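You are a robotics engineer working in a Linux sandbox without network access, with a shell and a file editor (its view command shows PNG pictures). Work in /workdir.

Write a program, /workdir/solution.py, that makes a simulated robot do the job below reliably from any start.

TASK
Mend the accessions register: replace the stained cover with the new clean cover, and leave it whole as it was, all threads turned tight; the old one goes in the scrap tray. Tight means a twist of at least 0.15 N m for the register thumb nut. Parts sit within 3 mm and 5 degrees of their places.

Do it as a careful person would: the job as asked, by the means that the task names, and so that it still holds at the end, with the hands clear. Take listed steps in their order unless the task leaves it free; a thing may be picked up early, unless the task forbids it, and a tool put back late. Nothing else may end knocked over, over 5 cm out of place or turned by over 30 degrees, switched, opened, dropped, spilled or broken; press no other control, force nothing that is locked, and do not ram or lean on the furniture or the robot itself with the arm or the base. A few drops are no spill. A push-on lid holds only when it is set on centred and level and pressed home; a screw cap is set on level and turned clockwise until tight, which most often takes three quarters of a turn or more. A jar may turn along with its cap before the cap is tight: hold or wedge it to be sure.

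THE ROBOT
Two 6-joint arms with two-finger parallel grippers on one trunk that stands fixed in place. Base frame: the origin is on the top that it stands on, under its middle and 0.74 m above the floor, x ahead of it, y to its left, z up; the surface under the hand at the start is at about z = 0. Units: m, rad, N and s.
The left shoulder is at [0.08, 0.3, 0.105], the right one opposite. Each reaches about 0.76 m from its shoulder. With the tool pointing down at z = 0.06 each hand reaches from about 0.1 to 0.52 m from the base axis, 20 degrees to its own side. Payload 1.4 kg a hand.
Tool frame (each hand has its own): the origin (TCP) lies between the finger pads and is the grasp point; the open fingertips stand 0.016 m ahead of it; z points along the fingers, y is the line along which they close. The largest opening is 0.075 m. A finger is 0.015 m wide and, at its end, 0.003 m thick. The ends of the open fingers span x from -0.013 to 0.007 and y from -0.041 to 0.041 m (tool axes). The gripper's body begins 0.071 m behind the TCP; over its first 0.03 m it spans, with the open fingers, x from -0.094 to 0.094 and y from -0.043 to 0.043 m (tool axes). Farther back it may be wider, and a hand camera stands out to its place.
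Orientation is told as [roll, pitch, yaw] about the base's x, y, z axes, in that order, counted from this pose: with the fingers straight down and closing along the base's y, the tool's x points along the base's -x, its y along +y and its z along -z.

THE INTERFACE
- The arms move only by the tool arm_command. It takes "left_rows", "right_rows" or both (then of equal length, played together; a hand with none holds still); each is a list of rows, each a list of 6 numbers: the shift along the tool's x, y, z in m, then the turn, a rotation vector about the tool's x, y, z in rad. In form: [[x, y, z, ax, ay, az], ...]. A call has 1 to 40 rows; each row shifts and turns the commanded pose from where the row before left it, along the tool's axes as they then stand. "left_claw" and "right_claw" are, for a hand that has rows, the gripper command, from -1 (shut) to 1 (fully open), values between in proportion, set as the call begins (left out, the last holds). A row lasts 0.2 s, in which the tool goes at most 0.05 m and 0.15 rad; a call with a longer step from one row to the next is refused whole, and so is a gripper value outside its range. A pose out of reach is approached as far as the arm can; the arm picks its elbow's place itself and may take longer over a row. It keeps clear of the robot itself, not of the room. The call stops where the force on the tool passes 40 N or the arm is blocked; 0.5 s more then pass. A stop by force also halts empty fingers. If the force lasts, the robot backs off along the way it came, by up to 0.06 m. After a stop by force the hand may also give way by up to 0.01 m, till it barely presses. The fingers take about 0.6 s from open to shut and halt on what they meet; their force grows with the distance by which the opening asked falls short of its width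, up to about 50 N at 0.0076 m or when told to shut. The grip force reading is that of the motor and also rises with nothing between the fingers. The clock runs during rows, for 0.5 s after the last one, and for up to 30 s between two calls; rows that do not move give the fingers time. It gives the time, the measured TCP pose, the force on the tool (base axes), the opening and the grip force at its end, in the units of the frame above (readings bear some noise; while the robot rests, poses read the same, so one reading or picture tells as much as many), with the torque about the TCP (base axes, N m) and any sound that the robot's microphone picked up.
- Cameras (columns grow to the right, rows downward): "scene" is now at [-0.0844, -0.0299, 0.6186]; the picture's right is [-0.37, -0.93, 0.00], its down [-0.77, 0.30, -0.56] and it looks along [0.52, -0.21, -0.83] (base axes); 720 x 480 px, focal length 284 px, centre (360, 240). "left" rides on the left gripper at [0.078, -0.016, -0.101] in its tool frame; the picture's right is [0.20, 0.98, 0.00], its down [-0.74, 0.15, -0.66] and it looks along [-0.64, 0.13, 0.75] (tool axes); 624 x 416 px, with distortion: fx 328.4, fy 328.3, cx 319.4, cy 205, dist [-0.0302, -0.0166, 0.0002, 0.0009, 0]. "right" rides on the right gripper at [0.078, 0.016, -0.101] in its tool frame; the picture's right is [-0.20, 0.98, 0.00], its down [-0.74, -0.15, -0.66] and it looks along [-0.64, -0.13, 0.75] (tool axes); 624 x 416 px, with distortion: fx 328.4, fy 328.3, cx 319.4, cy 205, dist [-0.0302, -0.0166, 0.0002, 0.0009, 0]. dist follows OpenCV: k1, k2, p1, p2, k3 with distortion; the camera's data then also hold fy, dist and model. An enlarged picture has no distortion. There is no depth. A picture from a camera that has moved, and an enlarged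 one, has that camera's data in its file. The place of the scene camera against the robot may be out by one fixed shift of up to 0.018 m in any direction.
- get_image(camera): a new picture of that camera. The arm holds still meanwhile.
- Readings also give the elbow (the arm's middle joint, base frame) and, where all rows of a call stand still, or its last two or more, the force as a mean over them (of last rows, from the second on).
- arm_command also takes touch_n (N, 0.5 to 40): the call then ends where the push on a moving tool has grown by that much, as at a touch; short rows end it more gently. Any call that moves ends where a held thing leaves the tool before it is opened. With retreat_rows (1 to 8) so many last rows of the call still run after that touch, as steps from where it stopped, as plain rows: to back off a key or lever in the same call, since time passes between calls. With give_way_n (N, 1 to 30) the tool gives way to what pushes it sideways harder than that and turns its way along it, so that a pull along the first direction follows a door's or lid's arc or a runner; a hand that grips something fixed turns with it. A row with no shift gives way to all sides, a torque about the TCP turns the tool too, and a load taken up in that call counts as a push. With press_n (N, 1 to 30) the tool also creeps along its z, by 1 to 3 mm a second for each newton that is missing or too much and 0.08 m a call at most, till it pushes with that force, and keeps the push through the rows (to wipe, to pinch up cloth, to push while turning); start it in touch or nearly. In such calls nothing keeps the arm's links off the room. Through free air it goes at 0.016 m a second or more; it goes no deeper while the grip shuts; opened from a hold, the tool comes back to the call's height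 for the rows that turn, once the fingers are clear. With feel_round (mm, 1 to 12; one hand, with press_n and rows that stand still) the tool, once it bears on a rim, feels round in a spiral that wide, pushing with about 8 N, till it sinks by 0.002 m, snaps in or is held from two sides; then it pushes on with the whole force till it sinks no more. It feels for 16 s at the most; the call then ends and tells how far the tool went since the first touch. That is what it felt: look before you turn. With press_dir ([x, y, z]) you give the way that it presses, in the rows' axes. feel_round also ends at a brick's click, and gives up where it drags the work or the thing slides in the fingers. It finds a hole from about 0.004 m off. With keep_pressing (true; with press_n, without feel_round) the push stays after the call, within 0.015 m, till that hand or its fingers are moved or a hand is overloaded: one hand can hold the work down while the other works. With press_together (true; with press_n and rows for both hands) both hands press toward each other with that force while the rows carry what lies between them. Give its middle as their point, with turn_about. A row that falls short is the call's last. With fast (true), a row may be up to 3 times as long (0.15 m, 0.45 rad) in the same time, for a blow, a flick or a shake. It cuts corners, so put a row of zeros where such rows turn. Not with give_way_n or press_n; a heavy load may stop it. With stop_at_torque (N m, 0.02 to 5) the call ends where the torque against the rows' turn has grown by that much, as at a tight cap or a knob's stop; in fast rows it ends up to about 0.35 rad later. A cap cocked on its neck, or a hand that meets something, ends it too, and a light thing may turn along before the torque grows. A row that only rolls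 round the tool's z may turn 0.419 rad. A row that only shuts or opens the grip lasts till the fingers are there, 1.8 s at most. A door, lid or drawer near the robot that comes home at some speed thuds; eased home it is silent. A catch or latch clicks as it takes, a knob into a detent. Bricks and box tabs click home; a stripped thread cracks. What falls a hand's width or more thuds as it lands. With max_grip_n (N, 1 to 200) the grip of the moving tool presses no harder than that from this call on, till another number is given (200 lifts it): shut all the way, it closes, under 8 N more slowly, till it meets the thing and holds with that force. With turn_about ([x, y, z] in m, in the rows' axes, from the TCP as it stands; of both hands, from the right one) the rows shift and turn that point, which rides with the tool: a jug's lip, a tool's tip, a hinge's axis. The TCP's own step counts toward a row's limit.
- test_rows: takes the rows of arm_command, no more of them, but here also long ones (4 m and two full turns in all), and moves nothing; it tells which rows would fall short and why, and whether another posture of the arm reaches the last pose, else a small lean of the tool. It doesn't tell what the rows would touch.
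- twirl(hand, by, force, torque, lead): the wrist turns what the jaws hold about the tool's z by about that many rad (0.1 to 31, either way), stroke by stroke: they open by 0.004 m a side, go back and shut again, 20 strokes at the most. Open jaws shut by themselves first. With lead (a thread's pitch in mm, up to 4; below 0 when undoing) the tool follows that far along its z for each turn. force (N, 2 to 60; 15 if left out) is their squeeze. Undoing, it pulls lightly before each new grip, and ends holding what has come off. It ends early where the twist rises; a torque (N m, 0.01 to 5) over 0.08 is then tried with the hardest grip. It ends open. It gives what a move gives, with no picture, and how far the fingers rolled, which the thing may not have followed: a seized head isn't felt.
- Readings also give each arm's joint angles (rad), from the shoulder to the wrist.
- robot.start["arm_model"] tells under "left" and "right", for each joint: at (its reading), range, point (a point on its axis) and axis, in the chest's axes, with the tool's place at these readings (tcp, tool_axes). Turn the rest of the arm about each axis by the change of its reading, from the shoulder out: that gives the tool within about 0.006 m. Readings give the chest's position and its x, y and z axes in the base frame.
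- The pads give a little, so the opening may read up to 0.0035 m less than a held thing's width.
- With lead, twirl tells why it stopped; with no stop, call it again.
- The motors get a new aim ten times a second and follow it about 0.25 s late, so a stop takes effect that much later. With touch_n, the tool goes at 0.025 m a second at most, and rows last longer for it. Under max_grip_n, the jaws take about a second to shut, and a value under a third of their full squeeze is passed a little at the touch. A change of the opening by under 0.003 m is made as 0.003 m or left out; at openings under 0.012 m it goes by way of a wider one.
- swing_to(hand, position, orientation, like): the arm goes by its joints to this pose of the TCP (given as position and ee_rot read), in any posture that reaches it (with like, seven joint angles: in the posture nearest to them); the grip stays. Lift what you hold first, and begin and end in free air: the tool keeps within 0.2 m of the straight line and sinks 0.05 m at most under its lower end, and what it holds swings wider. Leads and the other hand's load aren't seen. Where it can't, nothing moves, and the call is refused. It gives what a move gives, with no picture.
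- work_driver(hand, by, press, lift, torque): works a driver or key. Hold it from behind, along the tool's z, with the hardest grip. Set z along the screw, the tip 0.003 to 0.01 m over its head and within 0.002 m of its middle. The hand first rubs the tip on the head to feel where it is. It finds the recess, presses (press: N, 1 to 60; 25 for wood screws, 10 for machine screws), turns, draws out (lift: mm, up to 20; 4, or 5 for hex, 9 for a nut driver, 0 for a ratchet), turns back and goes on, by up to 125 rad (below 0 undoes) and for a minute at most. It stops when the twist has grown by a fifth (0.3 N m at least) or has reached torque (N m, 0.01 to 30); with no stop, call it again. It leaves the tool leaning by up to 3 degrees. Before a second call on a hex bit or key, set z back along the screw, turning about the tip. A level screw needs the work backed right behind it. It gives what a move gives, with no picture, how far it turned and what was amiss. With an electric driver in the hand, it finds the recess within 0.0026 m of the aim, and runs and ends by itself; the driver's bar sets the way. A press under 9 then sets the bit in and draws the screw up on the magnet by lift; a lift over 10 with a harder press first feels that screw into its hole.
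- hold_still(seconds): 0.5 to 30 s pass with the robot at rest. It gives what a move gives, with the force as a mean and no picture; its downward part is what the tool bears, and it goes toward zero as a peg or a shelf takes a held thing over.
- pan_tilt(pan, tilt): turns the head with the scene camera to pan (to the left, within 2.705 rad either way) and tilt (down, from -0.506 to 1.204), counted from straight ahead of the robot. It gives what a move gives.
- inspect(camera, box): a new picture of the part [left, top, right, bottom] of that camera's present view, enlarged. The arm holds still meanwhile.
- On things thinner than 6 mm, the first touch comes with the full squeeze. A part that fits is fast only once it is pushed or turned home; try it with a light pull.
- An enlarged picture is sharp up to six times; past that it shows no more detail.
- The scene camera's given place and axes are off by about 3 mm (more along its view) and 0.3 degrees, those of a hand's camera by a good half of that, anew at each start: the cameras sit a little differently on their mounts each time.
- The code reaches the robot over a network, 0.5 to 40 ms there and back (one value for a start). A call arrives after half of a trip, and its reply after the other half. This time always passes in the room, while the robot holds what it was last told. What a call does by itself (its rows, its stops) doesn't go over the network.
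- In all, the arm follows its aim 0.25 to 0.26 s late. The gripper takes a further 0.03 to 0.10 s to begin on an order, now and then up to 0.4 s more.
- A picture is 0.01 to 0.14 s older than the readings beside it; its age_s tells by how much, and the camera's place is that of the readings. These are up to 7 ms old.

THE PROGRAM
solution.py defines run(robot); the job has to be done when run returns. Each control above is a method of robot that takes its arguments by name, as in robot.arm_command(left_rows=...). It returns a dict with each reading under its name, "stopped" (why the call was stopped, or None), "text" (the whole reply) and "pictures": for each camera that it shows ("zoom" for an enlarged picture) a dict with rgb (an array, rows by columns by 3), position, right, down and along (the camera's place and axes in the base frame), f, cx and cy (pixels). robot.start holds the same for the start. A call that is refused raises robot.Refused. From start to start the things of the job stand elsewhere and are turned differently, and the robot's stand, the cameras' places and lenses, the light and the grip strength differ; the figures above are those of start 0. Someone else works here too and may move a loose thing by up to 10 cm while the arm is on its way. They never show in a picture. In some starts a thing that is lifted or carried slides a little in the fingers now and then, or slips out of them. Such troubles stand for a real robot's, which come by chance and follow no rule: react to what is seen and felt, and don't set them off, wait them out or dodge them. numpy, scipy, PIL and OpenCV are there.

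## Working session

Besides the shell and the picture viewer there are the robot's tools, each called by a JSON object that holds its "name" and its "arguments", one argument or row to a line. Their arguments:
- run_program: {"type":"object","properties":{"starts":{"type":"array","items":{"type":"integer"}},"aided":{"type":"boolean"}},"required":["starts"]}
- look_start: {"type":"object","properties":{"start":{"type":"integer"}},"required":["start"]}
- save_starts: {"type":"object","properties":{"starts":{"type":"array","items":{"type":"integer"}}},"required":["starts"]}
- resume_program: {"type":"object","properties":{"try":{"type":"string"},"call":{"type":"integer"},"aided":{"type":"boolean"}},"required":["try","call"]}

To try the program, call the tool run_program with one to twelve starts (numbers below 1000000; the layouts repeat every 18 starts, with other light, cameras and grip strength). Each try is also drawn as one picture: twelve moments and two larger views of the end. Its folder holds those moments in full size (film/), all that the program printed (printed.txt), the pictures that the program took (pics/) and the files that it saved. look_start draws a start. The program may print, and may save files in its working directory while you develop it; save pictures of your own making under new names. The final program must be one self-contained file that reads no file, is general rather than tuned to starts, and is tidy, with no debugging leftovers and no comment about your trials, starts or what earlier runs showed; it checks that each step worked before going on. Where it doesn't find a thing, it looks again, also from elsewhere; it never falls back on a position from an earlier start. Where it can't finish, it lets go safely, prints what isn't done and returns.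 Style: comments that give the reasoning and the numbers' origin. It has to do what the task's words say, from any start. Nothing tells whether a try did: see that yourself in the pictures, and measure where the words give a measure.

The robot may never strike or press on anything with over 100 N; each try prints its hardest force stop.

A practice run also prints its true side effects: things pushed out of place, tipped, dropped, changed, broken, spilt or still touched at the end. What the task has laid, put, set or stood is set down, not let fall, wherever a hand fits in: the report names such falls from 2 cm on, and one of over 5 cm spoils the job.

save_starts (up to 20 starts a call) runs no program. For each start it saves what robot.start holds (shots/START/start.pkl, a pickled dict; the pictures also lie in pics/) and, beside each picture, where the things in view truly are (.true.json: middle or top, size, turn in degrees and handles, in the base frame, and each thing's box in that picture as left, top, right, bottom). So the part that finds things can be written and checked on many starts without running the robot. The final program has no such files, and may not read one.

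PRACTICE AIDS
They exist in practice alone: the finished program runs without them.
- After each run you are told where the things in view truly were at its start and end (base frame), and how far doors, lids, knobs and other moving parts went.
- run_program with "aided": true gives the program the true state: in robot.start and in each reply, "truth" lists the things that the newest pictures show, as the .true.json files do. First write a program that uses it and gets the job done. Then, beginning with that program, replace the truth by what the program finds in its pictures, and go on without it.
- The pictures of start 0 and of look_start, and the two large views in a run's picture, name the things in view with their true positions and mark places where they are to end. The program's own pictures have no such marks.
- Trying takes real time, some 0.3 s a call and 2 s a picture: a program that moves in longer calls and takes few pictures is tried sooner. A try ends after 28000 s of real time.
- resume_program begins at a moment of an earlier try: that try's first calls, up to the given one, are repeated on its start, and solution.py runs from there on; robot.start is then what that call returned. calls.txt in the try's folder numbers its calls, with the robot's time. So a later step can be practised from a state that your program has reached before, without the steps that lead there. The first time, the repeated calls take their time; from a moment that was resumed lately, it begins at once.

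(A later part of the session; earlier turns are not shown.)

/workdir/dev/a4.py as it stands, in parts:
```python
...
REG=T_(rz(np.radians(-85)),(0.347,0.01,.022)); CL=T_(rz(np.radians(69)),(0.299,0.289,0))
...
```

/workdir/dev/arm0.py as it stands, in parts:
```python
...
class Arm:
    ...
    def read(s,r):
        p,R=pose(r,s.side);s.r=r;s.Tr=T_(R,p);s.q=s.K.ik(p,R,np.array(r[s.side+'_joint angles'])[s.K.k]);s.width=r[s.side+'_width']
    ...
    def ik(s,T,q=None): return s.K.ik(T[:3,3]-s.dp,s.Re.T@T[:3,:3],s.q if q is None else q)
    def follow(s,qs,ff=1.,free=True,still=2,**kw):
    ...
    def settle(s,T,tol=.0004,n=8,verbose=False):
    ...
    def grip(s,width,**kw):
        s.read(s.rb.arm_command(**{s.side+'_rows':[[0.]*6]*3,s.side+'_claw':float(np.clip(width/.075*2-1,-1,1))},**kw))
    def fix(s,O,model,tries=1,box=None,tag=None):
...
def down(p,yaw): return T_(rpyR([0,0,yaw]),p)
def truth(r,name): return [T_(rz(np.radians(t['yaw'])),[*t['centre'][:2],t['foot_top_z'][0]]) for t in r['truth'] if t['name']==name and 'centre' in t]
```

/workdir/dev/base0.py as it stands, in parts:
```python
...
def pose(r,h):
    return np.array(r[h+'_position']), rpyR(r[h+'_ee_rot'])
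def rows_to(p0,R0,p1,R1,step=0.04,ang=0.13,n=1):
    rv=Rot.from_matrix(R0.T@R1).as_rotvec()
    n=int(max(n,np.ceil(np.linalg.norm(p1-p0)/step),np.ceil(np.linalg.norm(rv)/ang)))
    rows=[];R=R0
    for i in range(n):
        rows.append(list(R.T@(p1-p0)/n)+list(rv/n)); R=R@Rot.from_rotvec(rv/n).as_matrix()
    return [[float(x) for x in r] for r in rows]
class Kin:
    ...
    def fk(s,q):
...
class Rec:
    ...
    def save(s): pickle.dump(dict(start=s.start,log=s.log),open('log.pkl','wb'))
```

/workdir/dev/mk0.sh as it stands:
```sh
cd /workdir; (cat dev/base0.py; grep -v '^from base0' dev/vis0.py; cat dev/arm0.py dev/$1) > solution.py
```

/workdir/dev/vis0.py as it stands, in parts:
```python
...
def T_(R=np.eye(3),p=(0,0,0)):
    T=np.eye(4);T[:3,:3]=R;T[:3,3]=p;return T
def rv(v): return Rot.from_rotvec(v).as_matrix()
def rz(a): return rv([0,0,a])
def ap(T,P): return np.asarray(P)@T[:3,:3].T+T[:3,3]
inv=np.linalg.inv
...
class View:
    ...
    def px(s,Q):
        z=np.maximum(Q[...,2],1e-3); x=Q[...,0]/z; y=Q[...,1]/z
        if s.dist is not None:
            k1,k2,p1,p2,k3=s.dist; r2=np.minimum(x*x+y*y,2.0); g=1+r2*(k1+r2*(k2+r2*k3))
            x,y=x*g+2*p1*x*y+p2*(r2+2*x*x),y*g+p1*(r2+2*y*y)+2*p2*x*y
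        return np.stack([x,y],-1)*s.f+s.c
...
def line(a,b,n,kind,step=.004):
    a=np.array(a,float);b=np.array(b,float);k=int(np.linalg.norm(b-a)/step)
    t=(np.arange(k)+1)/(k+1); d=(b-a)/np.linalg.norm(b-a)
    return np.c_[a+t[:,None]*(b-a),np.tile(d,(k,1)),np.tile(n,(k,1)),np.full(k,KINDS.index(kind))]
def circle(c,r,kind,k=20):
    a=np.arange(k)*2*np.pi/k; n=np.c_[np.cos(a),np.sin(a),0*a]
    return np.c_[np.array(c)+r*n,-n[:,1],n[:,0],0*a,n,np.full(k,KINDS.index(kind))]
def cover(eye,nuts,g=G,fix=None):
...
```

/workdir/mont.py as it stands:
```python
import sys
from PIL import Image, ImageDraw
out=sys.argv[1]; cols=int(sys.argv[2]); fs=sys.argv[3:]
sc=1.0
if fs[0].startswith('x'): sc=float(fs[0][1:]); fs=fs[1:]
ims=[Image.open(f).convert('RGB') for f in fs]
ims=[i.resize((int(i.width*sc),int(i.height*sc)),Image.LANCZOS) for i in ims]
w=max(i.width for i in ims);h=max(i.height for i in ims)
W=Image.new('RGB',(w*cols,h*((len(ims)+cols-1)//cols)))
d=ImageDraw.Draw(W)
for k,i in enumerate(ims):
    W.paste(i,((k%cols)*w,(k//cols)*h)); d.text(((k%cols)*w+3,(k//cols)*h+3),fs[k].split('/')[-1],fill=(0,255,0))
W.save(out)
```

View /workdir/tmp/a.png

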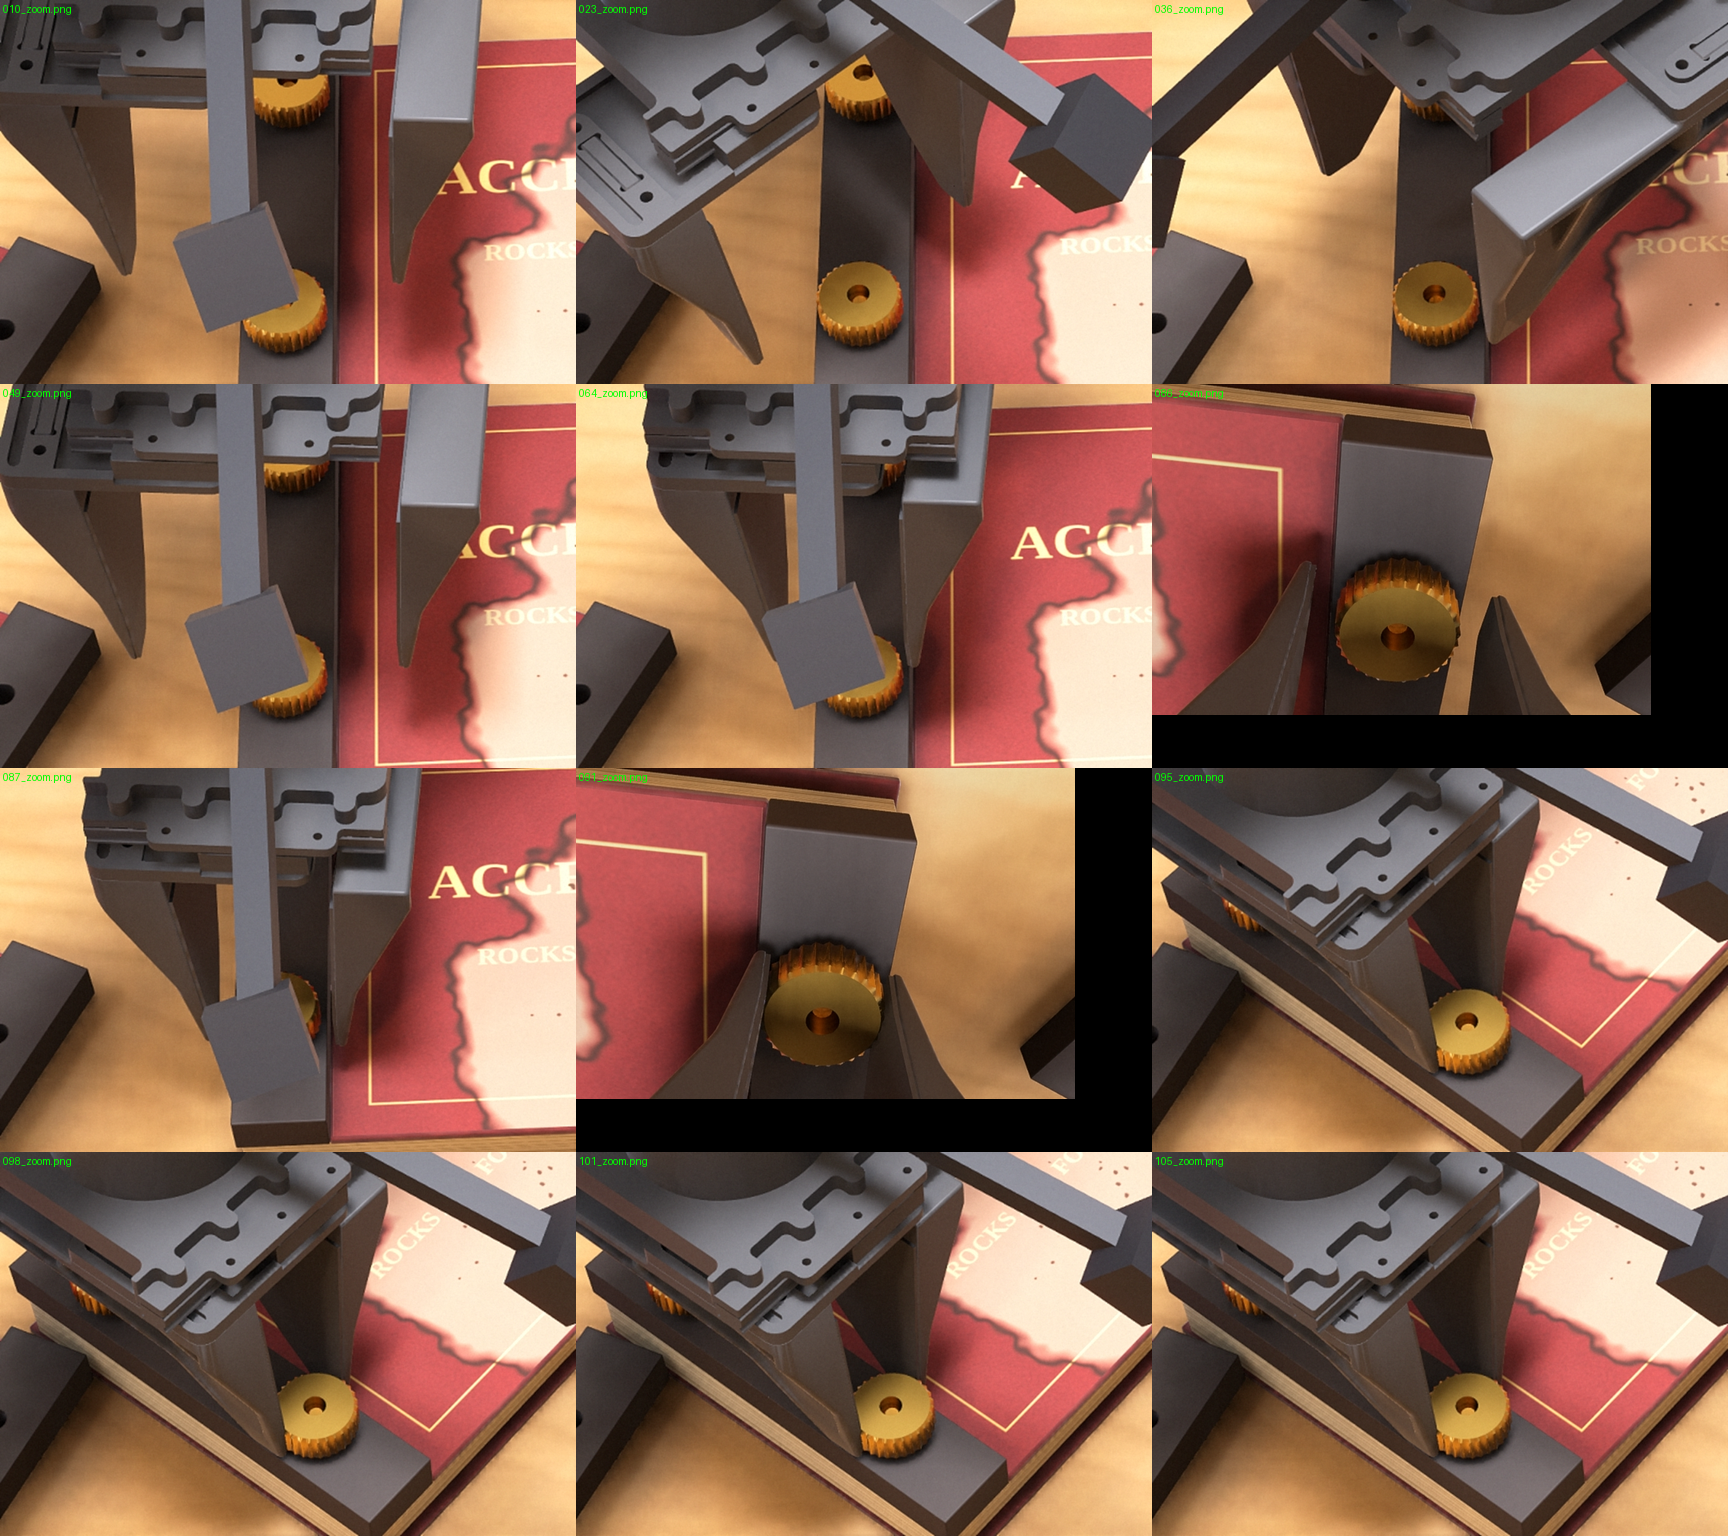

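```bash
cd /workdir && cat > dev/e3.py <<'EOF'
def run(robot):
    np.set_printoptions(precision=3,suppress=True,linewidth=200)
    rb=Rec(robot)
    try: go(rb)
    finally: rb.save()
def go(rb):
    a=Arm(rb,'left');a.line(down([.33,.12,.09],.3))
    qc=a.q+a.slack
    def mv(q,n=1,still=2,tag=''):
        nonlocal qc
        rb.note=dict(qc=q.copy(),tag=tag)
        a.read(rb.arm_command(left_rows=rows_to(*a.K.fk(qc)[:2],*a.K.fk(q)[:2],n=n)+[[0.]*6]*still));qc=q.copy()
    c=a.q.copy();mv(c,3)
    for j in range(6):
        b=a.band[j];st=b/5
        for k in list(range(1,11))+list(range(9,-11,-1))+list(range(-9,11)):
            q=c.copy();q[j]+=k*st;mv(q,tag=f'j{j}')
        for n in (1,3,6,12):
            for s in (-1,1):
                q=c.copy();q[j]+=s*(b+.006);mv(q,n,tag=f'r{j}_{n}')
        mv(c,3,tag='c')
EOF
bash dev/mk0.sh e3.py
```

```text
(no output)
```

{"name": "run_program", "arguments": {
  "starts": [2,7]
}}

```text
start 2: the program ran to its end; ended at 447 s after 356 calls; force stops 0; side effects: none; picture: runs/006_start2/film.png
truly, at the start (base frame, m): accessions register middle [0.347, 0.01, 0.023], turned -85.0 degrees; clean cover middle [0.299, 0.289, 0.007], turned 69.0 degrees; register thumb nut middle [0.297, 0.097, 0.042], turned -85.0 degrees; register thumb nut middle [0.38, 0.105, 0.042], turned -85.0 degrees; stained cover middle [0.347, 0.01, 0.029], turned -85.0 degrees; scrap tray top [0.34, -0.28, 0.004], turned -90.0 degrees; scrap tray middle [0.34, -0.28, 0.012], turned -90.0 degrees; register leaflet middle [0.604, 0.128, 0.133], turned -91.0 degrees
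truly, at the end (base frame, m): accessions register middle [0.347, 0.01, 0.023], turned -85.0 degrees; clean cover middle [0.299, 0.289, 0.007], turned 69.0 degrees; register thumb nut middle [0.297, 0.097, 0.042], turned -85.0 degrees; stained cover middle [0.347, 0.01, 0.029], turned -85.0 degrees; scrap tray top [0.34, -0.28, 0.004], turned -90.0 degrees; scrap tray middle [0.34, -0.28, 0.012], turned -90.0 degrees; register leaflet middle [0.604, 0.128, 0.133], turned -91.0 degrees

start 7: the program ran to its end; ended at 448 s after 356 calls; force stops 0; side effects: none; picture: runs/006_start7/film.png
truly, at the start (base frame, m): accessions register middle [0.337, 0.006, 0.023], turned -91.0 degrees; clean cover middle [0.326, 0.267, 0.007], turned -173.0 degrees; register thumb nut middle [0.297, 0.098, 0.042], turned -91.0 degrees; register thumb nut middle [0.381, 0.096, 0.042], turned -91.0 degrees; stained cover middle [0.337, 0.006, 0.029], turned -91.0 degrees; scrap tray top [0.34, -0.28, 0.004], turned -90.0 degrees; scrap tray middle [0.34, -0.28, 0.012], turned -90.0 degrees; register leaflet middle [0.608, 0.055, 0.133], turned -90.0 degrees
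truly, at the end (base frame, m): accessions register middle [0.337, 0.006, 0.023], turned -91.0 degrees; clean cover middle [0.326, 0.267, 0.007], turned -173.0 degrees; register thumb nut middle [0.297, 0.098, 0.042], turned -91.0 degrees; register thumb nut middle [0.381, 0.096, 0.042], turned -91.0 degrees; stained cover middle [0.337, 0.006, 0.029], turned -91.0 degrees; scrap tray top [0.34, -0.28, 0.004], turned -90.0 degrees; scrap tray middle [0.34, -0.28, 0.012], turned -90.0 degrees; register leaflet middle [0.608, 0.055, 0.133], turned -90.0 degrees
```

```bash
cd /workdir; python3 -c "import matplotlib" ; cat > dev/plot.py <<'EOF'
import numpy as np,cv2
def panel(series,w=500,h=330,title=''):
    im=np.full((h,w,3),255,np.uint8);X=np.concatenate([np.asarray(s[0],float) for s in series]);Y=np.concatenate([np.asarray(s[1],float) for s in series])
    x0,x1,y0,y1=X.min(),X.max()+1e-9,Y.min(),Y.max()+1e-9
    f=lambda x,y:(int(45+(x-x0)/(x1-x0)*(w-55)),int(h-22-(y-y0)/(y1-y0)*(h-42)))
    for t in np.linspace(0,1,5):
        x=x0+t*(x1-x0);y=y0+t*(y1-y0)
        cv2.line(im,f(x,y0),f(x,y1),(220,220,220));cv2.line(im,f(x0,y),f(x1,y),(220,220,220))
        cv2.putText(im,f'{x:.3g}',(f(x,y0)[0]-15,h-6),0,.35,(0,0,0));cv2.putText(im,f'{y:.3g}',(2,f(x0,y)[1]),0,.35,(0,0,0))
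    C=[(200,0,0),(0,0,200),(0,150,0),(0,150,200),(150,0,150),(100,100,100)]
    for k,(x,y) in enumerate(series):
        P=[f(a,b) for a,b in zip(x,y)]
        for a,b in zip(P,P[1:]): cv2.line(im,a,b,C[k%6],1,cv2.LINE_AA)
        for a in P: cv2.circle(im,a,2,C[k%6],-1)
    cv2.putText(im,title,(50,13),0,.45,(0,0,0));return im
def grid(ps,cols,name):
    while len(ps)%cols: ps.append(np.full_like(ps[0],255))
    cv2.imwrite(name,np.vstack([np.hstack(ps[i:i+cols]) for i in range(0,len(ps),cols)]))
EOF
cat > dev/a6.py <<'EOF'
import sys; sys.path.insert(0,'dev')
from vis0 import *
from plot import *
np.set_printoptions(precision=1,suppress=True,linewidth=200)
S={}
for s in (2,7):
    L=pickle.load(open(f'runs/006_start{s}/log.pkl','rb'));K=Kin(L['start']['arm_model']['left'])
    for e in L['log'][2:]:
        r=e['r'];q=K.ik(*pose(r,'left'),np.array(r['left_joint angles'])[K.k]);S.setdefault((s,e['note']['tag']),[]).append(np.r_[e['note']['qc'],q]*1e3)
ps=[]
for j in range(6):
    ser=[]
    for s in (2,7):
        A=np.array(S[s,f'j{j}']);c=A[19,j];ser.append((A[:,j]-c,A[:,6+j]-c))
        print(s,j,'others range',np.ptp(A[:,6:],axis=0),'rev',[ (np.array(S[s,f'r{j}_{n}'])[:,j]-np.array(S[s,f'r{j}_{n}'])[:,6+j]) for n in (1,3,6,12)])
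    ps.append(panel(ser,title=f'j{j}'))
grid(ps,3,'tmp/a.png')
EOF
python3 dev/a6.py
```

```text
2 0 others range [22.7  2.7  2.2  1.9  2.1  3.8] rev [array([-0.5, 15.1]), array([-3.5, 16.3]), array([-2.5, 15.3]), array([-4.1, 15.2])]
7 0 others range [19.9  3.2  4.2  2.6  0.7  3.5] rev [array([ 1.1, 12.4]), array([-0.2, 14.3]), array([-0. , 12.2]), array([-1.4, 14.8])]
2 1 others range [ 3.8 61.9  6.6  6.9  2.9  2.9] rev [array([-23. ,  17.3]), array([-25.6,  22.9]), array([-28.4,  23.2]), array([-26.3,  23.6])]
7 1 others range [ 2.9 61.   9.4  4.6  2.7  3.2] rev [array([-12.7,  17.7]), array([-26. ,  18.9]), array([-17.8,  22. ]), array([-28.4,  19.1])]
2 2 others range [ 3.6  3.1 52.5  7.   3.4  2.5] rev [array([-10.2,  29.3]), array([-4.9, 25.6]), array([-6.4, 30.5]), array([-7.8, 20.8])]
7 2 others range [ 2.   3.3 58.9  5.9  3.4  2.4] rev [array([-3.5, 27.6]), array([-4.1, 28.7]), array([-1. , 27.6]), array([-0.5, 26.9])]
2 3 others range [ 3.7  2.7  4.4 39.7  3.4  2.8] rev [array([-14.7,  15. ]), array([-14.6,  13.8]), array([-14.5,  17.1]), array([-22.3,  13.1])]
7 3 others range [ 3.4  2.8  4.  40.9  4.   3.3] rev [array([-31.1,  -2.5]), array([-24.4,   8.6]), array([-18.7,   7.3]), array([-22.1,  10. ])]
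2 4 others range [ 6.8  3.3  4.3  3.2 22.1  5.2] rev [array([-15.3,  16.8]), array([-11.1,  14.7]), array([-10.3,  15.4]), array([-12.5,  12.6])]
7 4 others range [ 2.9  2.5  3.5  3.3 31.8  3.1] rev [array([-12.4,  14.8]), array([-13.1,  13.3]), array([-15.9,  14.7]), array([-15.2,  14.7])]
2 5 others range [ 2.5  2.7  2.4  2.   1.5 19.1] rev [array([-14.9,  12.8]), array([-12.9,   7.6]), array([-14.4,  13.5]), array([-15.6,  15.1])]
7 5 others range [ 1.   2.2  2.2  1.6  1.3 29. ] rev [array([-10.8,  15.4]), array([-12. ,  15.2]), array([-9.2, 12.9]), array([-13.1,   8.1])]Traceback (most recent call last):
  File "<string>", line 1, in <module>
    import matplotlib
ModuleNotFoundError: No module named 'matplotlib'
```

View /workdir/tmp/a.png

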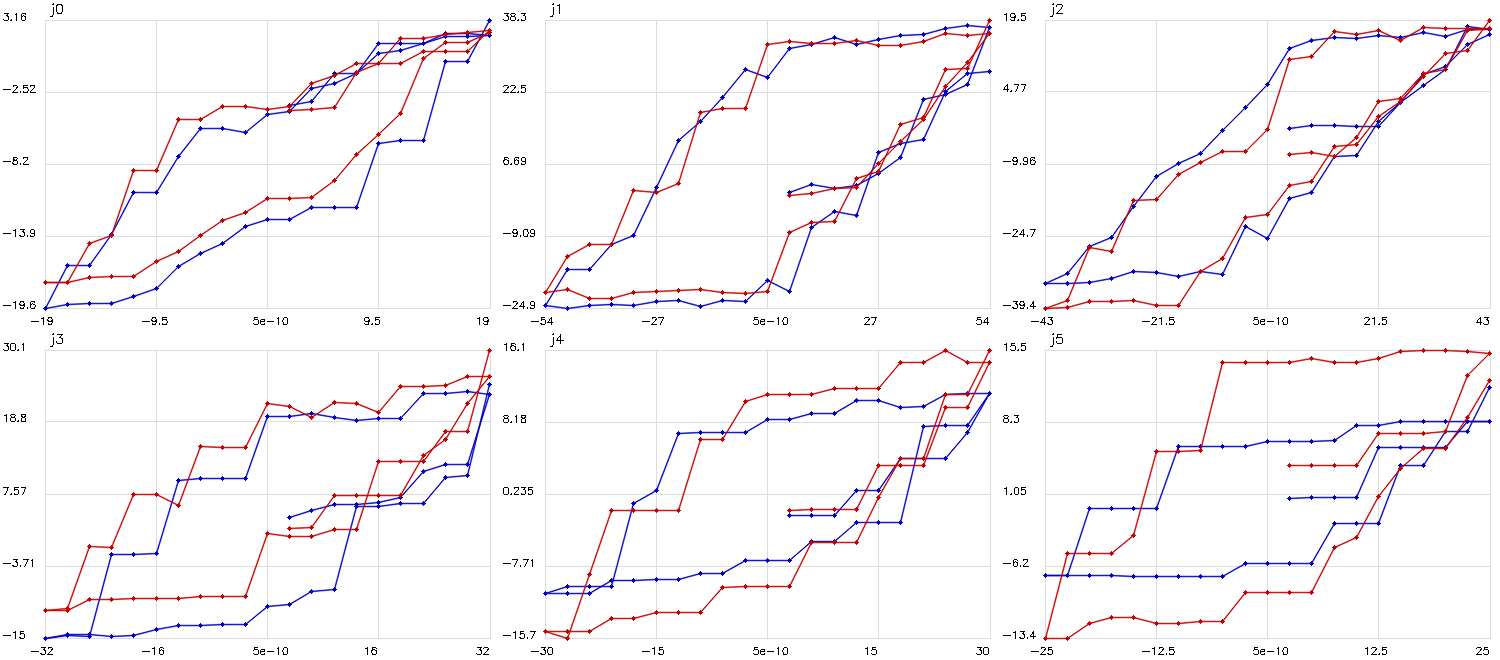

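```bash
cd /workdir && cat >> dev/a4.py <<'EOF'
rows=[]
for (v,reg,H,q),T in zip(items,Ts):
    if H is None: continue
    Ht=(REG if reg else CL)@inv(T)@inv(v.T)@H; rows.append((reg,H,Ht,q))
pickle.dump(rows,open('tmp/err.pkl','wb'))
EOF
python3 dev/a4.py >/dev/null 2>&1; cat > dev/a7.py <<'EOF'
import sys; sys.path.insert(0,'dev')
from vis0 import *
np.set_printoptions(precision=2,suppress=True,linewidth=200)
L=pickle.load(open('runs/004_start2/log.pkl','rb'));K=Kin(L['start']['arm_model']['left'])
rows=pickle.load(open('tmp/err.pkl','rb'))
prev={}
ac=[np.array(e['r']['left_joint angles']) for e in L['log'] if e['name']=='arm_command']
for mode in ('joint','joint+tool','joint+tool+backlash'):
  A=[];Y=[]
  for reg,H,Ht,q in rows:
    i=[k for k,a in enumerate(ac) if np.allclose(a,q)][0];sg=np.sign(ac[i]-ac[i-1])[K.k]
    q=np.array(q)[K.k];p,R,J=K.fk(q)
    y=np.r_[Ht[:3,3]-H[:3,3],Rot.from_matrix(Ht[:3,:3]@H[:3,:3].T).as_rotvec()]
    Z=np.zeros((3,3));W3=np.eye(6)[:,[0,1,2,5]]*[.001,.001,.0005,.005]
    B=[J*.05,W3*reg,W3*(1-reg)]
    if 'tool' in mode: B.append(np.block([[R*.005,Z],[Z,R*.02]]))
    if 'back' in mode: B.append((J*sg*.005)[:,[0,5]])
    A.append(np.hstack(B));Y.append(y)
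  w=np.tile([1/.0005]*3+[1/.003]*3,len(A));A=np.vstack(A);Y=np.concatenate(Y)
  x=np.linalg.solve((A.T*w**2)@A+np.eye(A.shape[1]),(A.T*w**2)@Y);r=(A@x-Y).reshape(-1,6)
  print(mode,'res',r.std(0)*1e3,'joint offs deg',np.degrees(x[:6]*.05),x[6:])
EOF
python3 dev/a7.py
```

```text
joint res [0.83 1.19 0.75 8.25 4.24 3.76] joint offs deg [ 0.49  1.37 -1.46  2.01  1.92 -2.51] [ 4.15 -1.41  1.98 -0.81  1.5  -4.04 -1.29  0.17]
joint+tool res [0.74 1.17 0.68 7.96 3.21 3.76] joint offs deg [ 0.39  1.29 -0.52  1.29  1.84 -2.35] [ 4.03 -1.82  1.55 -0.4   2.17 -4.18 -1.4   0.57 -0.11  0.   -0.75 -0.07 -0.2   0.33]
joint+tool+backlash res [0.43 0.76 0.67 7.96 3.25 1.61] joint offs deg [ 0.46  1.24 -0.51  1.34  1.85 -2.24] [ 4.4  -1.45  1.46 -0.55  2.31 -3.48 -1.32  0.74 -0.16 -0.03 -0.7  -0.06 -0.2   0.32 -0.71 -0.12]
```

```bash
cd /workdir && cat > dev/e4.py <<'EOF'
def run(robot):
    np.set_printoptions(precision=3,suppress=True,linewidth=200)
    rb=Rec(robot)
    try: go(rb)
    finally: rb.save()
def scene_zoom(rb,p,half=45):
    v=View(rb.start['pictures']['scene']);u=v.px(ap(inv(v.T),p))
    return rb.inspect(camera='scene',box=[int(u[0]-half*1.5),int(u[1]-half),int(u[0]+half*1.5),int(u[1]+half)])
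def tr(r): return [(t['name'][-6:],t['centre'],t['yaw'],t['tilt']) for t in r['truth'] if 'nut' in t['name'] or 'acc' in t['name']]
def st(a,tag):
    r=a.r;s=a.side;print(tag,'p',a.T[:3,3]*1e3,'q',a.q,'raw',a.raw*1e3,'F',r.get(s+'_mean force'),'M',r[s+'_moment'],'w',a.width,r[s+'_gripper_force'],r['stopped'],flush=True)
def go(rb):
    a=Arm(rb,'left');b=Arm(rb,'right');O=truth(rb.start,'stained cover')[0];reg=lambda eye:cover(eye,True)
    yaw=np.arctan2(O[1,0],O[0,0])
    def hold(z): return T_(rz(yaw+np.pi)@rv([0,-.6,0])@D,ap(O,[.085,0,z]))
    b.line(hold(.09));b.fix(O,reg,20,tag='r');b.line(hold(.03));b.fix(O,reg,tag='r2');b.line(hold(.018),step=.005);st(b,'b')
    b.read(rb.arm_command(right_rows=[[0.]*6]*10,press_n=15,press_dir=[float(x) for x in b.T[:3,:3].T@[0,0,-1]],keep_pressing=True));print(b.r['text']);b.fix(O,reg,tag='r3')
    nut=ap(O,[-.091,-.0423,0]);print(nut)
    a.line(down([nut[0]+.02,nut[1],.11],0));a.fix(O,reg,20,tag='a');a.grip(.045)
    y0=-1.5-a.q[0];y1=1.7-a.q[0];z=.036+.016+.003
    a.line(down([*nut[:2],.08],y0));a.fix(O,reg,tag='a1')
    for k in range(12):
        T=down([*nut[:2],z],y0);a.line(T,step=.005);a.settle(T,tol=.0012,n=3);a.fix(O,reg,tag=f's{k}');a.settle(T,tol=.0012,n=2)
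        a.grip(0,max_grip_n=40);st(a,'grip');P=a.T
        rb.inspect(camera='left',box=[200,60,440,220])
        if k==0:
            for i in range(1,14):
                a.follow([a.ik(T_(rz(.04*i)@P[:3,:3],P[:3,3]))],free=False);st(a,f'  b{i}');print(tr(rb.get_image(camera='right')))
        n=24;qs=[a.q];R=a.T[:3,:3];ya=np.arctan2(-R[1,0],-R[0,0])
        for i in range(1,n+1): qs.append(a.ik(down(P[:3,3]+[0,0,.0005*i/n],ya+(y1-ya)*i/n),qs[-1]))
        a.follow(qs[1:],free=False);st(a,'end');print(tr(rb.inspect(camera='left',box=[200,60,440,220])));a.fix(O,reg,tag=f't{k}')
        if k%4==0: rb.get_image(camera='scene')
        a.grip(.045);a.slack=np.clip(a.slack,-a.band,a.band)
        qs=[a.q];z+=.0005
        for i in range(1,n+1): qs.append(a.ik(down([*nut[:2],z+.003],y1+(y0-y1)*i/n),qs[-1]))
        a.follow(qs[1:]);st(a,'back')
EOF
bash dev/mk0.sh e4.py
```

```text
(no output)
```

{"name": "run_program", "arguments": {
  "starts": [2],
  "aided": true
}}

```text
start 2: the program ran to its end; ended at 297 s after 202 calls; force stops 0; side effects: register old is still touched; picture: runs/007_start2/film.png
truly, at the start (base frame, m): accessions register middle [0.347, 0.01, 0.023], turned -85.0 degrees; clean cover middle [0.299, 0.289, 0.007], turned 69.0 degrees; register thumb nut middle [0.297, 0.097, 0.042], turned -85.0 degrees; register thumb nut middle [0.38, 0.105, 0.042], turned -85.0 degrees; stained cover middle [0.347, 0.01, 0.029], turned -85.0 degrees; scrap tray top [0.34, -0.28, 0.004], turned -90.0 degrees; scrap tray middle [0.34, -0.28, 0.012], turned -90.0 degrees; register leaflet middle [0.604, 0.128, 0.133], turned -91.0 degrees
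truly, at the end (base frame, m): accessions register middle [0.35, 0.019, 0.023], turned -85.0 degrees; clean cover middle [0.299, 0.289, 0.007], turned 69.0 degrees; register thumb nut middle [0.301, 0.106, 0.048], turned -54.0 degrees; register thumb nut middle [0.384, 0.114, 0.042], turned -85.0 degrees; stained cover middle [0.35, 0.02, 0.029], turned -85.0 degrees; scrap tray top [0.34, -0.28, 0.004], turned -90.0 degrees; scrap tray middle [0.34, -0.28, 0.012], turned -90.0 degrees; register leaflet middle [0.604, 0.128, 0.133], turned -91.0 degrees
 16.51   19.435 -11.75   16.395  -7.709] F [2.62, -2.57, 0.28] M [0.03, 0.07, 0.04] w 0.0238 37.8 None
end p [300.67   94.289  62.978] q [0.543 0.095 1.981 1.005 1.535 1.687] raw [  1.149 -17.735  24.011   3.094 -21.759  12.647] F [4.6, -1.69, 2.0] M [0.18, 0.01, -0.06] w 0.024 38.5 None
[('gister', [0.35, 0.018, 0.023], -85.0, 0), ('mb nut', [0.3, 0.105, 0.048], -61.0, 0), ('mb nut', [0.384, 0.112, 0.042], -85.0, 0)]
fix t9 198 238 0.34 dp [-0.7 -1.7 -4.8] w [ 3.35  0.4  -2.83] tcp in obj [-90.7 -41.9  37.1]
back p [296.683  94.977  64.022] q [ 0.825  0.174  1.855  1.058  1.541 -1.227] raw [  2.801 -24.319  22.045 -12.233  11.525 -15.353] F [3.5, -2.42, 0.77] M [-0.02, 0.11, 0.0] w 0.0449 0.0 None
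fix s10 218 323 0.37 dp [ 3.  -5.2  0.1] w [ 2.93 -0.24 -2.82] tcp in obj [-84.3 -38.2  44.6]
grip p [296.62   95.983  62.184] q [ 0.819  0.166  1.89   1.04   1.532 -1.235] raw [ -9.72   13.469  20.936 -15.862 -14.082 -10.109] F [3.28, -2.61, 0.63] M [0.01, 0.12, 0.06] w 0.024 39.6 None
end p [301.82   93.883  65.684] q [0.535 0.107 1.962 1.028 1.526 1.685] raw [ 12.152 -25.89   31.499  -5.499 -14.478  16.368] F [4.5, -0.73, 1.27] M [-0.04, -0.2, -0.03] w 0.024 39.4 None
[('gister', [0.35, 0.019, 0.023], -85.0, 0), ('mb nut', [0.3, 0.106, 0.048], 122.0, 0), ('mb nut', [0.384, 0.113, 0.042], -85.0, 0)]
fix t10 201 238 0.33 dp [-1.2 -2.4 -4.6] w [ 3.24  0.44 -2.9 ] tcp in obj [-90.7 -41.6  39. ]
back p [297.03   98.827  61.658] q [ 0.814  0.181  1.856  1.065  1.542 -1.234] raw [ 12.031 -31.526  18.777 -17.431  11.907  -9.144] F [3.63, -2.73, 0.65] M [0.0, 0.06, 0.03] w 0.0449 0.2 None
fix s11 216 325 0.36 dp [ 1.8 -5.6 -1.1] w [ 2.95  0.09 -2.68] tcp in obj [-86.4 -40.9  41.7]
grip p [297.066  98.188  60.579] q [ 0.814  0.164  1.895  1.037  1.54  -1.237] raw [ 10.361 -30.662  22.388 -21.699  -8.675  13.95 ] F [2.19, -3.05, 1.02] M [0.02, 0.09, 0.0] w 0.024 38.6 None
end p [300.866  94.188  64.379] q [0.534 0.103 1.966 1.022 1.529 1.676] raw [  3.93  -25.248  32.059  -6.099 -15.263  13.673] F [3.85, 0.28, 1.69] M [0.01, -0.08, 0.0] w 0.024 38.5 None
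[('gister', [0.35, 0.019, 0.023], -85.0, 0), ('mb nut', [0.301, 0.106, 0.049], -55.0, 0), ('mb nut', [0.384, 0.113, 0.042], -85.0, 0)]
fix t11 199 238 0.32 dp [-1.6 -2.9 -4.7] w [ 3.25  0.39 -2.83] tcp in obj [-90.9 -41.7  38.8]
back p [297.034  95.925  62.37 ] q [ 0.817  0.182  1.851  1.064  1.539 -1.237] raw [  6.581 -33.282  22.108 -13.372  13.712  -9.051] F [3.87, -3.03, 0.89] M [0.01, 0.08, 0.04] w 0.0449 0.0 None
```

```bash
cd /workdir/runs/007_start2 && grep -v -e '^left_' -e '^chest' -e '^head' -e elbow -e '^back' printed.txt | cut -c1-200 | sed -e "s/, ('mb nut', \[0.38.*//" -e 's/  */ /g'| head -90; cd /workdir; R=runs/007_start2; python3 mont.py tmp/a.png 3 x0.8 $R/r3.png $(ls $R/pics/*_scene.png | tail -1) $R/s1.png $R/t1.png $(ls $R/pics/*_zoom.png | awk 'NR==1||NR==2||NR==12||NR==23||NR==24')
```

```text
fix r 259 303 0.3 dp [ 2.7 -1. 1.3] w [-0.27 -3.75 3.05] tcp in obj [85.5 2.5 88.9]
fix r2 220 327 0.66 dp [ 0.3 10.9 0.6] w [-0.62 -4.31 2.65] tcp in obj [76.1 -3.5 23.1]
b p [352.667 -70.385 42.928] q [ 0.468 0.277 1.878 0.765 0.964 -1.055] raw [-12.215 4.735 27.787 -20.663 7.665 -14.318] F [2.66, 1.39, 3.51] M [-0.06, -0.09, -0.05] w 0.0749 0.0 None
time: 10.6
right_position: [0.3515, -0.0804, 0.0399]
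right_ee_rot: [0.087, -0.674, 1.566]
right_wrist_force: [-1.9, -3.9, 15.2]
right_mean force: [-0.2, -2.24, 11.44]
right_still pressing with: 15
right_moment: [-0.03, -0.22, -0.01]
right_width: 0.0746
right_gripper_force: 0.1
right_joint angles: [0.457, 0.258, 0.0, 1.925, 0.707, 0.934, -1.056]
right joints allow a turn about the tool's z of: [3.316, -0.873]
fix r3 176 327 0.73 dp [-6.5 18.8 -2.4] w [ 0.51 -5.4 -0.83] tcp in obj [71.1 -8.2 15.5]
[0.297 0.097 0.022]
fix a 195 251 0.44 dp [ 4.9 4.3 -0.1] w [ 2.81 0.36 -3.18] tcp in obj [-91.9 -19.5 86. ]
fix a1 254 327 0.31 dp [ 6.1 3.7 -0.4] w [ 3.3 -0.23 -2.95] tcp in obj [-93. -40.2 57.9]
fix s0 224 323 0.36 dp [ 4.2 1.3 -0.8] w [ 3.16 -0.14 -3.4 ] tcp in obj [-90.5 -44. 32.5]
grip p [296.344 96.886 55.966] q [ 0.836 0.175 1.9 1.009 1.536 -1.202] raw [ 6.534 22.565 14.218 -17.769 -15.528 -6.427] F [1.81, -2.87, 0.04] M [0.03, 0.22, -0.05] w 0.0238 37.8 None
 b1 p [295.944 97.386 54.766] q [ 0.834 0.192 1.885 1.022 1.535 -1.169] raw [ -9.216 16.328 -13.838 4.964 15.797 17.469] F [-3.77, 3.19, 0.19] M [-0.12, -0.09, -0.08] w 0.0238 37.7 None
[('gister', [0.347, 0.011, 0.023], -85.0, 0), ('mb nut', [0.297, 0.098, 0.042], -83.0, 0)
 b2 p [296.544 96.886 55.766] q [ 0.832 0.192 1.881 1.018 1.537 -1.133] raw [ -9.48 -31.915 4.311 -21.905 15.78 24.865] F [0.01, -1.4, -0.26] M [0.18, 0.33, -0.14] w 0.0238 37.6 None
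[('gister', [0.347, 0.011, 0.023], -85.0, 0), ('mb nut', [0.297, 0.098, 0.042], -81.0, 0)
 b3 p [296.144 96.686 55.166] q [ 0.831 0.198 1.876 1.015 1.538 -1.079] raw [-10.085 2.265 -19.153 -22.474 15.253 15.597] F [-3.79, 3.31, 0.3] M [0.04, 0.09, -0.1] w 0.0238 38.1 None
[('gister', [0.347, 0.011, 0.023], -85.0, 0), ('mb nut', [0.297, 0.098, 0.043], -77.0, 0)
 b4 p [295.744 96.986 54.766] q [ 0.829 0.215 1.858 1.032 1.538 -1.05 ] raw [-11.396 11.299 -8.056 0. 13.5 15.315] F [-4.67, 3.52, 0.08] M [-0.04, -0.05, -0.08] w 0.0238 37.8 None
[('gister', [0.347, 0.011, 0.023], -85.0, 0), ('mb nut', [0.297, 0.098, 0.043], -76.0, 0)
 b5 p [296.044 96.786 55.666] q [ 0.827 0.211 1.859 1.025 1.538 -1.022] raw [-13.1 -33.03 27.204 -24.159 14.828 24.264] F [2.03, -3.87, 1.29] M [0.19, 0.19, -0.07] w 0.0238 37.8 None
[('gister', [0.347, 0.011, 0.023], -85.0, 0), ('mb nut', [0.297, 0.098, 0.043], -74.0, 0)
 b6 p [296.444 96.486 55.766] q [ 0.823 0.211 1.857 1.017 1.538 -0.973] raw [-13.015 -33.597 -21.424 -22.246 15.948 21.588] F [-0.54, -0.45, -4.12] M [0.21, 0.28, -0.11] w 0.0238 38.1 None
[('gister', [0.347, 0.011, 0.023], -85.0, 0), ('mb nut', [0.297, 0.098, 0.043], -71.0, 0)
 b7 p [295.544 97.386 54.466] q [ 0.82 0.226 1.845 1.029 1.538 -0.935] raw [-12.96 16.776 -15.629 7.313 17.04 18.594] F [-3.91, 2.91, -0.12] M [-0.06, 0.02, -0.08] w 0.0238 37.9 None
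[('gister', [0.347, 0.011, 0.023], -85.0, 0), ('mb nut', [0.297, 0.098, 0.043], -68.0, 0)
 b8 p [296.444 96.786 55.966] q [ 0.816 0.223 1.841 1.025 1.538 -0.901] raw [-12.28 -29.119 -18.831 -18.316 18.297 18.788] F [-0.83, -0.55, -1.86] M [0.16, 0.29, -0.08] w 0.0238 37.6 None
[('gister', [0.347, 0.011, 0.023], -85.0, 0), ('mb nut', [0.297, 0.098, 0.043], -66.0, 0)
 b9 p [296.244 96.786 54.466] q [ 0.813 0.236 1.832 1.028 1.539 -0.856] raw [-11.526 17.378 -16.055 -21.995 19.094 10.402] F [-5.09, 3.44, 0.2] M [-0.09, -0.11, -0.07] w 0.0238 37.8 None
[('gister', [0.347, 0.011, 0.023], -85.0, 0), ('mb nut', [0.297, 0.098, 0.043], -63.0, 0)
 b10 p [296.544 96.486 55.666] q [ 0.811 0.234 1.829 1.026 1.54 -0.832] raw [-12.156 -29.247 -19.969 -22.317 19.422 16.495] F [-1.3, -0.2, -2.4] M [0.09, 0.33, -0.04] w 0.0238 38.0 None
[('gister', [0.347, 0.012, 0.023], -85.0, 0), ('mb nut', [0.297, 0.098, 0.043], -62.0, 0)
 b11 p [295.744 97.086 54.466] q [ 0.808 0.248 1.817 1.037 1.541 -0.789] raw [-13.056 15.283 -13.996 6.73 19.212 14.775] F [-4.75, 2.76, 0.18] M [-0.06, -0.02, -0.02] w 0.0238 38.0 None
[('gister', [0.348, 0.012, 0.023], -85.0, 0), ('mb nut', [0.297, 0.098, 0.043], -59.0, 0)
 b12 p [296.344 96.886 55.266] q [ 0.803 0.246 1.816 1.032 1.539 -0.762] raw [-12.864 -31.456 24.001 -19.125 20.922 21.87 ] F [1.03, -3.66, 1.58] M [0.15, 0.28, -0.12] w 0.0238 37.8 None
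[('gister', [0.348, 0.012, 0.023], -85.0, 0), ('mb nut', [0.297, 0.098, 0.043], -57.0, 0)
 b13 p [296.744 96.686 55.566] q [ 0.798 0.247 1.813 1.028 1.54 -0.718] raw [-11.449 -22.225 -22.367 -16.109 22.679 21.996] F [-0.87, -0.83, -2.28] M [0.03, 0.33, -0.07] w 0.0238 37.5 None
[('gister', [0.348, 0.012, 0.023], -85.0, 0), ('mb nut', [0.297, 0.098, 0.043], -54.0, 0)
end p [299.844 93.586 59.566] q [0.558 0.106 1.985 0.995 1.522 1.718] raw [ 7.093 -19.049 23.363 0.326 -12.039 21.469] F [3.92, -1.39, 1.33] M [0.02, -0.1, -0.05] w 0.0238 37.4 None
[('gister', [0.348, 0.012, 0.023], -85.0, 0), ('mb nut', [0.298, 0.099, 0.043], 100.0, 0)
fix t0 215 237 0.36 dp [ 1.8 5.3 -5.4] w [ 3.34 0.02 -3.29] tcp in obj [-91.6 -41.8 33. ]
fix s1 238 326 0.36 dp [ 5.4 1. -0.1] w [ 2.79 -0.26 -3.13] tcp in obj [-86.4 -38.3 39.5]
grip p [297. 97.184 55.472] q [ 0.837 0.19 1.889 1.026 1.538 -1.21 ] raw [ 0.642 16.055 19.183 -13.248 -10.883 15.462] F [3.28, -2.4, 0.33] M [-0.09, 0.15, -0.01] w 0.0235 38.6 None
end p [300.6 93.284 59.172] q [0.558 0.106 1.99 0.989 1.522 1.709] raw [ 8.081 -15.213 18.19 8.676 -7.95 16.954] F [4.01, -1.65, 1.37] M [0.04, -0.1, -0.02] w 0.0235 38.6 None
[('gister', [0.348, 0.013, 0.023], -85.0, 0), ('mb nut', [0.298, 0.1, 0.044], -75.0, 0)
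fix t1 207 237 0.41 dp [ 1.6 4.2 -5.4] w [ 3.3 0.09 -3.28] tcp in obj [-90.5 -42.5 31.9]
fix s2 229 325 0.39 dp [ 4.5 0.6 -1. ] w [ 2.95 -0.08 -3.01] tcp in obj [-86.3 -41.6 38.1]
grip p [296.801 97.638 56.187] q [ 0.834 0.186 1.887 1.029 1.539 -1.209] raw [ 9.931 17.553 19.744 -15.194 16.103 15.374] F [1.74, -3.07, 0.26] M [0.09, 0.14, 0.01] w 0.0233 38.8 None
end p [301.401 95.438 60.087] q [0.554 0.105 1.982 0.999 1.533 1.699] raw [ 8.399 -18.015 24.81 1.005 -19.251 20.786] F [3.86, -1.02, 1.74] M [-0.02, -0.21, -0.08] w 0.0233 38.2 None
[('gister', [0.348, 0.014, 0.023], -85.0, 0), ('mb nut', [0.298, 0.1, 0.044], 108.0, 0)
fix t2 205 237 0.37 dp [ 1.5 3.2 -4.9] w [ 3.38 0.36 -3.12] tcp in obj [-91.9 -40.8 34.2]
fix s3 231 326 0.4 dp [ 4.1 -0.3 -1.2] w [ 3. -0.07 -3.06] tcp in obj [-86.8 -39.8 40.3]
grip p [296.986 98.204 55.969] q [ 0.83 0.179 1.895 1.024 1.539 -1.215] raw [ -5.316 11.168 24.473 -16.575 -13.776 -7.675] F [2.03, -2.42, 1.08] M [0.1, 0.09, -0.02] w 0.0235 37.7 None
end p [300.486 94.004 60.069] q [0.553 0.106 1.98 1.002 1.526 1.703] raw [ 3.649 -20.972 28.018 -2.7 -13.885 11.717] F [3.67, -1.49, 1.89] M [0.09, -0.17, -0.06] w 0.0235 37.4 None
[('gister', [0.348, 0.014, 0.023], -85.0, 0), ('mb nut', [0.298, 0.101, 0.045], -70.0, 0)
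fix t3 198 237 0.36 dp [ 1. 2.6 -4.9] w [ 3.32 0.35 -3.12] tcp in obj [-90.9 -41.8 34.4]
fix s4 222 326 0.37 dp [ 2.9 -2. -1.1] w [ 3.15 -0.11 -3.25] tcp in obj [-86.4 -40. 37.9]
grip p [296.073 96.782 56.791] q [ 0.824 0.183 1.887 1.033 1.531 -1.218] raw [ -6.593 -24.228 14.877 -6.68 -13.704 -10.732] F [1.73, -3.26, 0.72] M [-0.07, -0.16, 0.05] w 0.0235 38.5 None
end p [299.473 93.182 60.691] q [0.55 0.104 1.981 1.002 1.526 1.695] raw [ 3.97 -20.102 26.718 -1.352 -16.239 20.313] F [3.65, -1.38, 1.64] M [0.0, -0.18, -0.05] w 0.0235 38.6 None
[('gister', [0.349, 0.015, 0.023], -85.0, 0), ('mb nut', [0.299, 0.102, 0.045], 111.0, 0)
fix t4 203 237 0.38 dp [ 0.7 1.6 -4.8] w [ 3.32 0.39 -3.05] tcp in obj [-90.8 -42. 35. ]
fix s5 221 323 0.34 dp [ 3.1 -3.2 -0.2] w [ 2.93 -0.3 -3.33] tcp in obj [-85. -39.2 41.5]
grip p [297.038 97.112 59.216] q [ 0.822 0.183 1.881 1.042 1.536 -1.217] raw [ -3.791 19.247 10.254 -10.555 -8.464 -8.397] F [2.6, -3.12, 0.94] M [0.06, 0.16, 0.07] w 0.0235 38.5 None
end p [300.138 92.212 63.016] q [0.546 0.107 1.973 1.011 1.521 1.695] raw [ 3.389 -21.177 26.08 1.053 -9.663 17.029] F [3.65, -1.78, 1.67] M [0.03, -0.18, -0.08] w 0.0235 38.3 None
[('gister', [0.349, 0.016, 0.023], -85.0, 0), ('mb nut', [0.299, 0.103, 0.046], -68.0, 0)
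fix t5 201 238 0.35 dp [ 0.3 0.6 -4.7] w [ 3.29 0.41 -3.01] tcp in obj [-90. -42. 36.5]
fix s6 217 325 0.34 dp [ 1.8 -4.1 -1. ] w [ 2.98 0.02 -3.19] tcp in obj [-86.7 -40. 39.7]
grip p [296.351 97.743 58.052] q [ 0.819 0.169 1.9 1.025 1.539 -1.223] raw [ -6.66 12.814 18.465 -13.466 -8.827 -8.848] F [1.74, -3.71, 0.68] M [-0.07, -0.02, 0.01] w 0.0238 38.6 None
end p [299.151 92.143 61.952] q [0.543 0.102 1.979 1.005 1.521 1.693] raw [ 1.668 -21.283 26.171 0.919 -7.902 12.666] F [3.89, -1.63, 0.85] M [0.09, -0.07, -0.06] w 0.0235 37.6 None
[('gister', [0.349, 0.016, 0.023], -85.0, 0), ('mb nut', [0.299, 0.103, 0.046], 112.0, 0)
fix t6 201 238 0.37 dp [-0.2 0.2 -5.2] w [ 3.24 0.35 -3. ] tcp in obj [-90.5 -42.1 35.8]
fix s7 216 326 0.37 dp [ 3.1 -2.9 -1. ] w [ 3.02 0.07 -2.89] tcp in obj [-87.7 -40.7 39.3]
grip p [295.678 96.39 58.253] q [ 0.828 0.172 1.894 1.031 1.537 -1.228] raw [ -5.953 17.217 20.232 -15.046 15.914 -8.519] F [3.13, -2.07, 0.63] M [0.09, 0.09, 0.02] w 0.0238 38.2 None
end p [300.978 94.69 61.853] q [0.546 0.102 1.977 1.011 1.535 1.705] raw [ 9.177 -22.802 29.819 -5.96 -21.908 5.8 ] F [4.83, -1.6, 1.74] M [0.09, 0.01, -0.09] w 0.0235 37.5 None
[('gister', [0.349, 0.017, 0.023], -85.0, 0), ('mb nut', [0.3, 0.104, 0.047], -66.0, 0)
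fix t7 200 237 0.36 dp [-0.3 -0.3 -4.8] w [ 3.3 0.41 -2.91] tcp in obj [-91.3 -41.6 36.1]
fix s8 216 326 0.34 dp [ 3.2 -3.5 -0.9] w [ 3.11 -0.03 -2.86] tcp in obj [-86.5 -39.8 40.1]
grip p [296.4 98.128 58.724] q [ 0.82 0.174 1.891 1.039 1.533 -1.231] raw [ 7.229 -26.996 28.724 -24.877 13.3 -14.088] F [2.27, -3.58, 0.16] M [-0.05, -0.11, 0.01] w 0.0238 38.3 None
end p [301.4 94.828 62.724] q [0.543 0.095 1.983 1.003 1.534 1.692] raw [ 3.61 -17.501 25.161 3.304 -23.147 9.246] F [4.14, -0.93, 1.63] M [0.12, -0.08, -0.05] w 0.0238 38.5 None
[('gister', [0.35, 0.017, 0.023], -85.0, 0), ('mb nut', [0.3, 0.105, 0.047], 117.0, 0)
fix t8 202 238 0.33 dp [-0.7 -1. -4.8] w [ 3.33 0.4 -2.94] tcp in obj [-91.3 -41.7 36.8]
fix s9 216 326 0.37 dp [ 2.6 -4.1 -0.9] w [ 3. 0.12 -2.84] tcp in obj [-88. -40.4 40.6]
```

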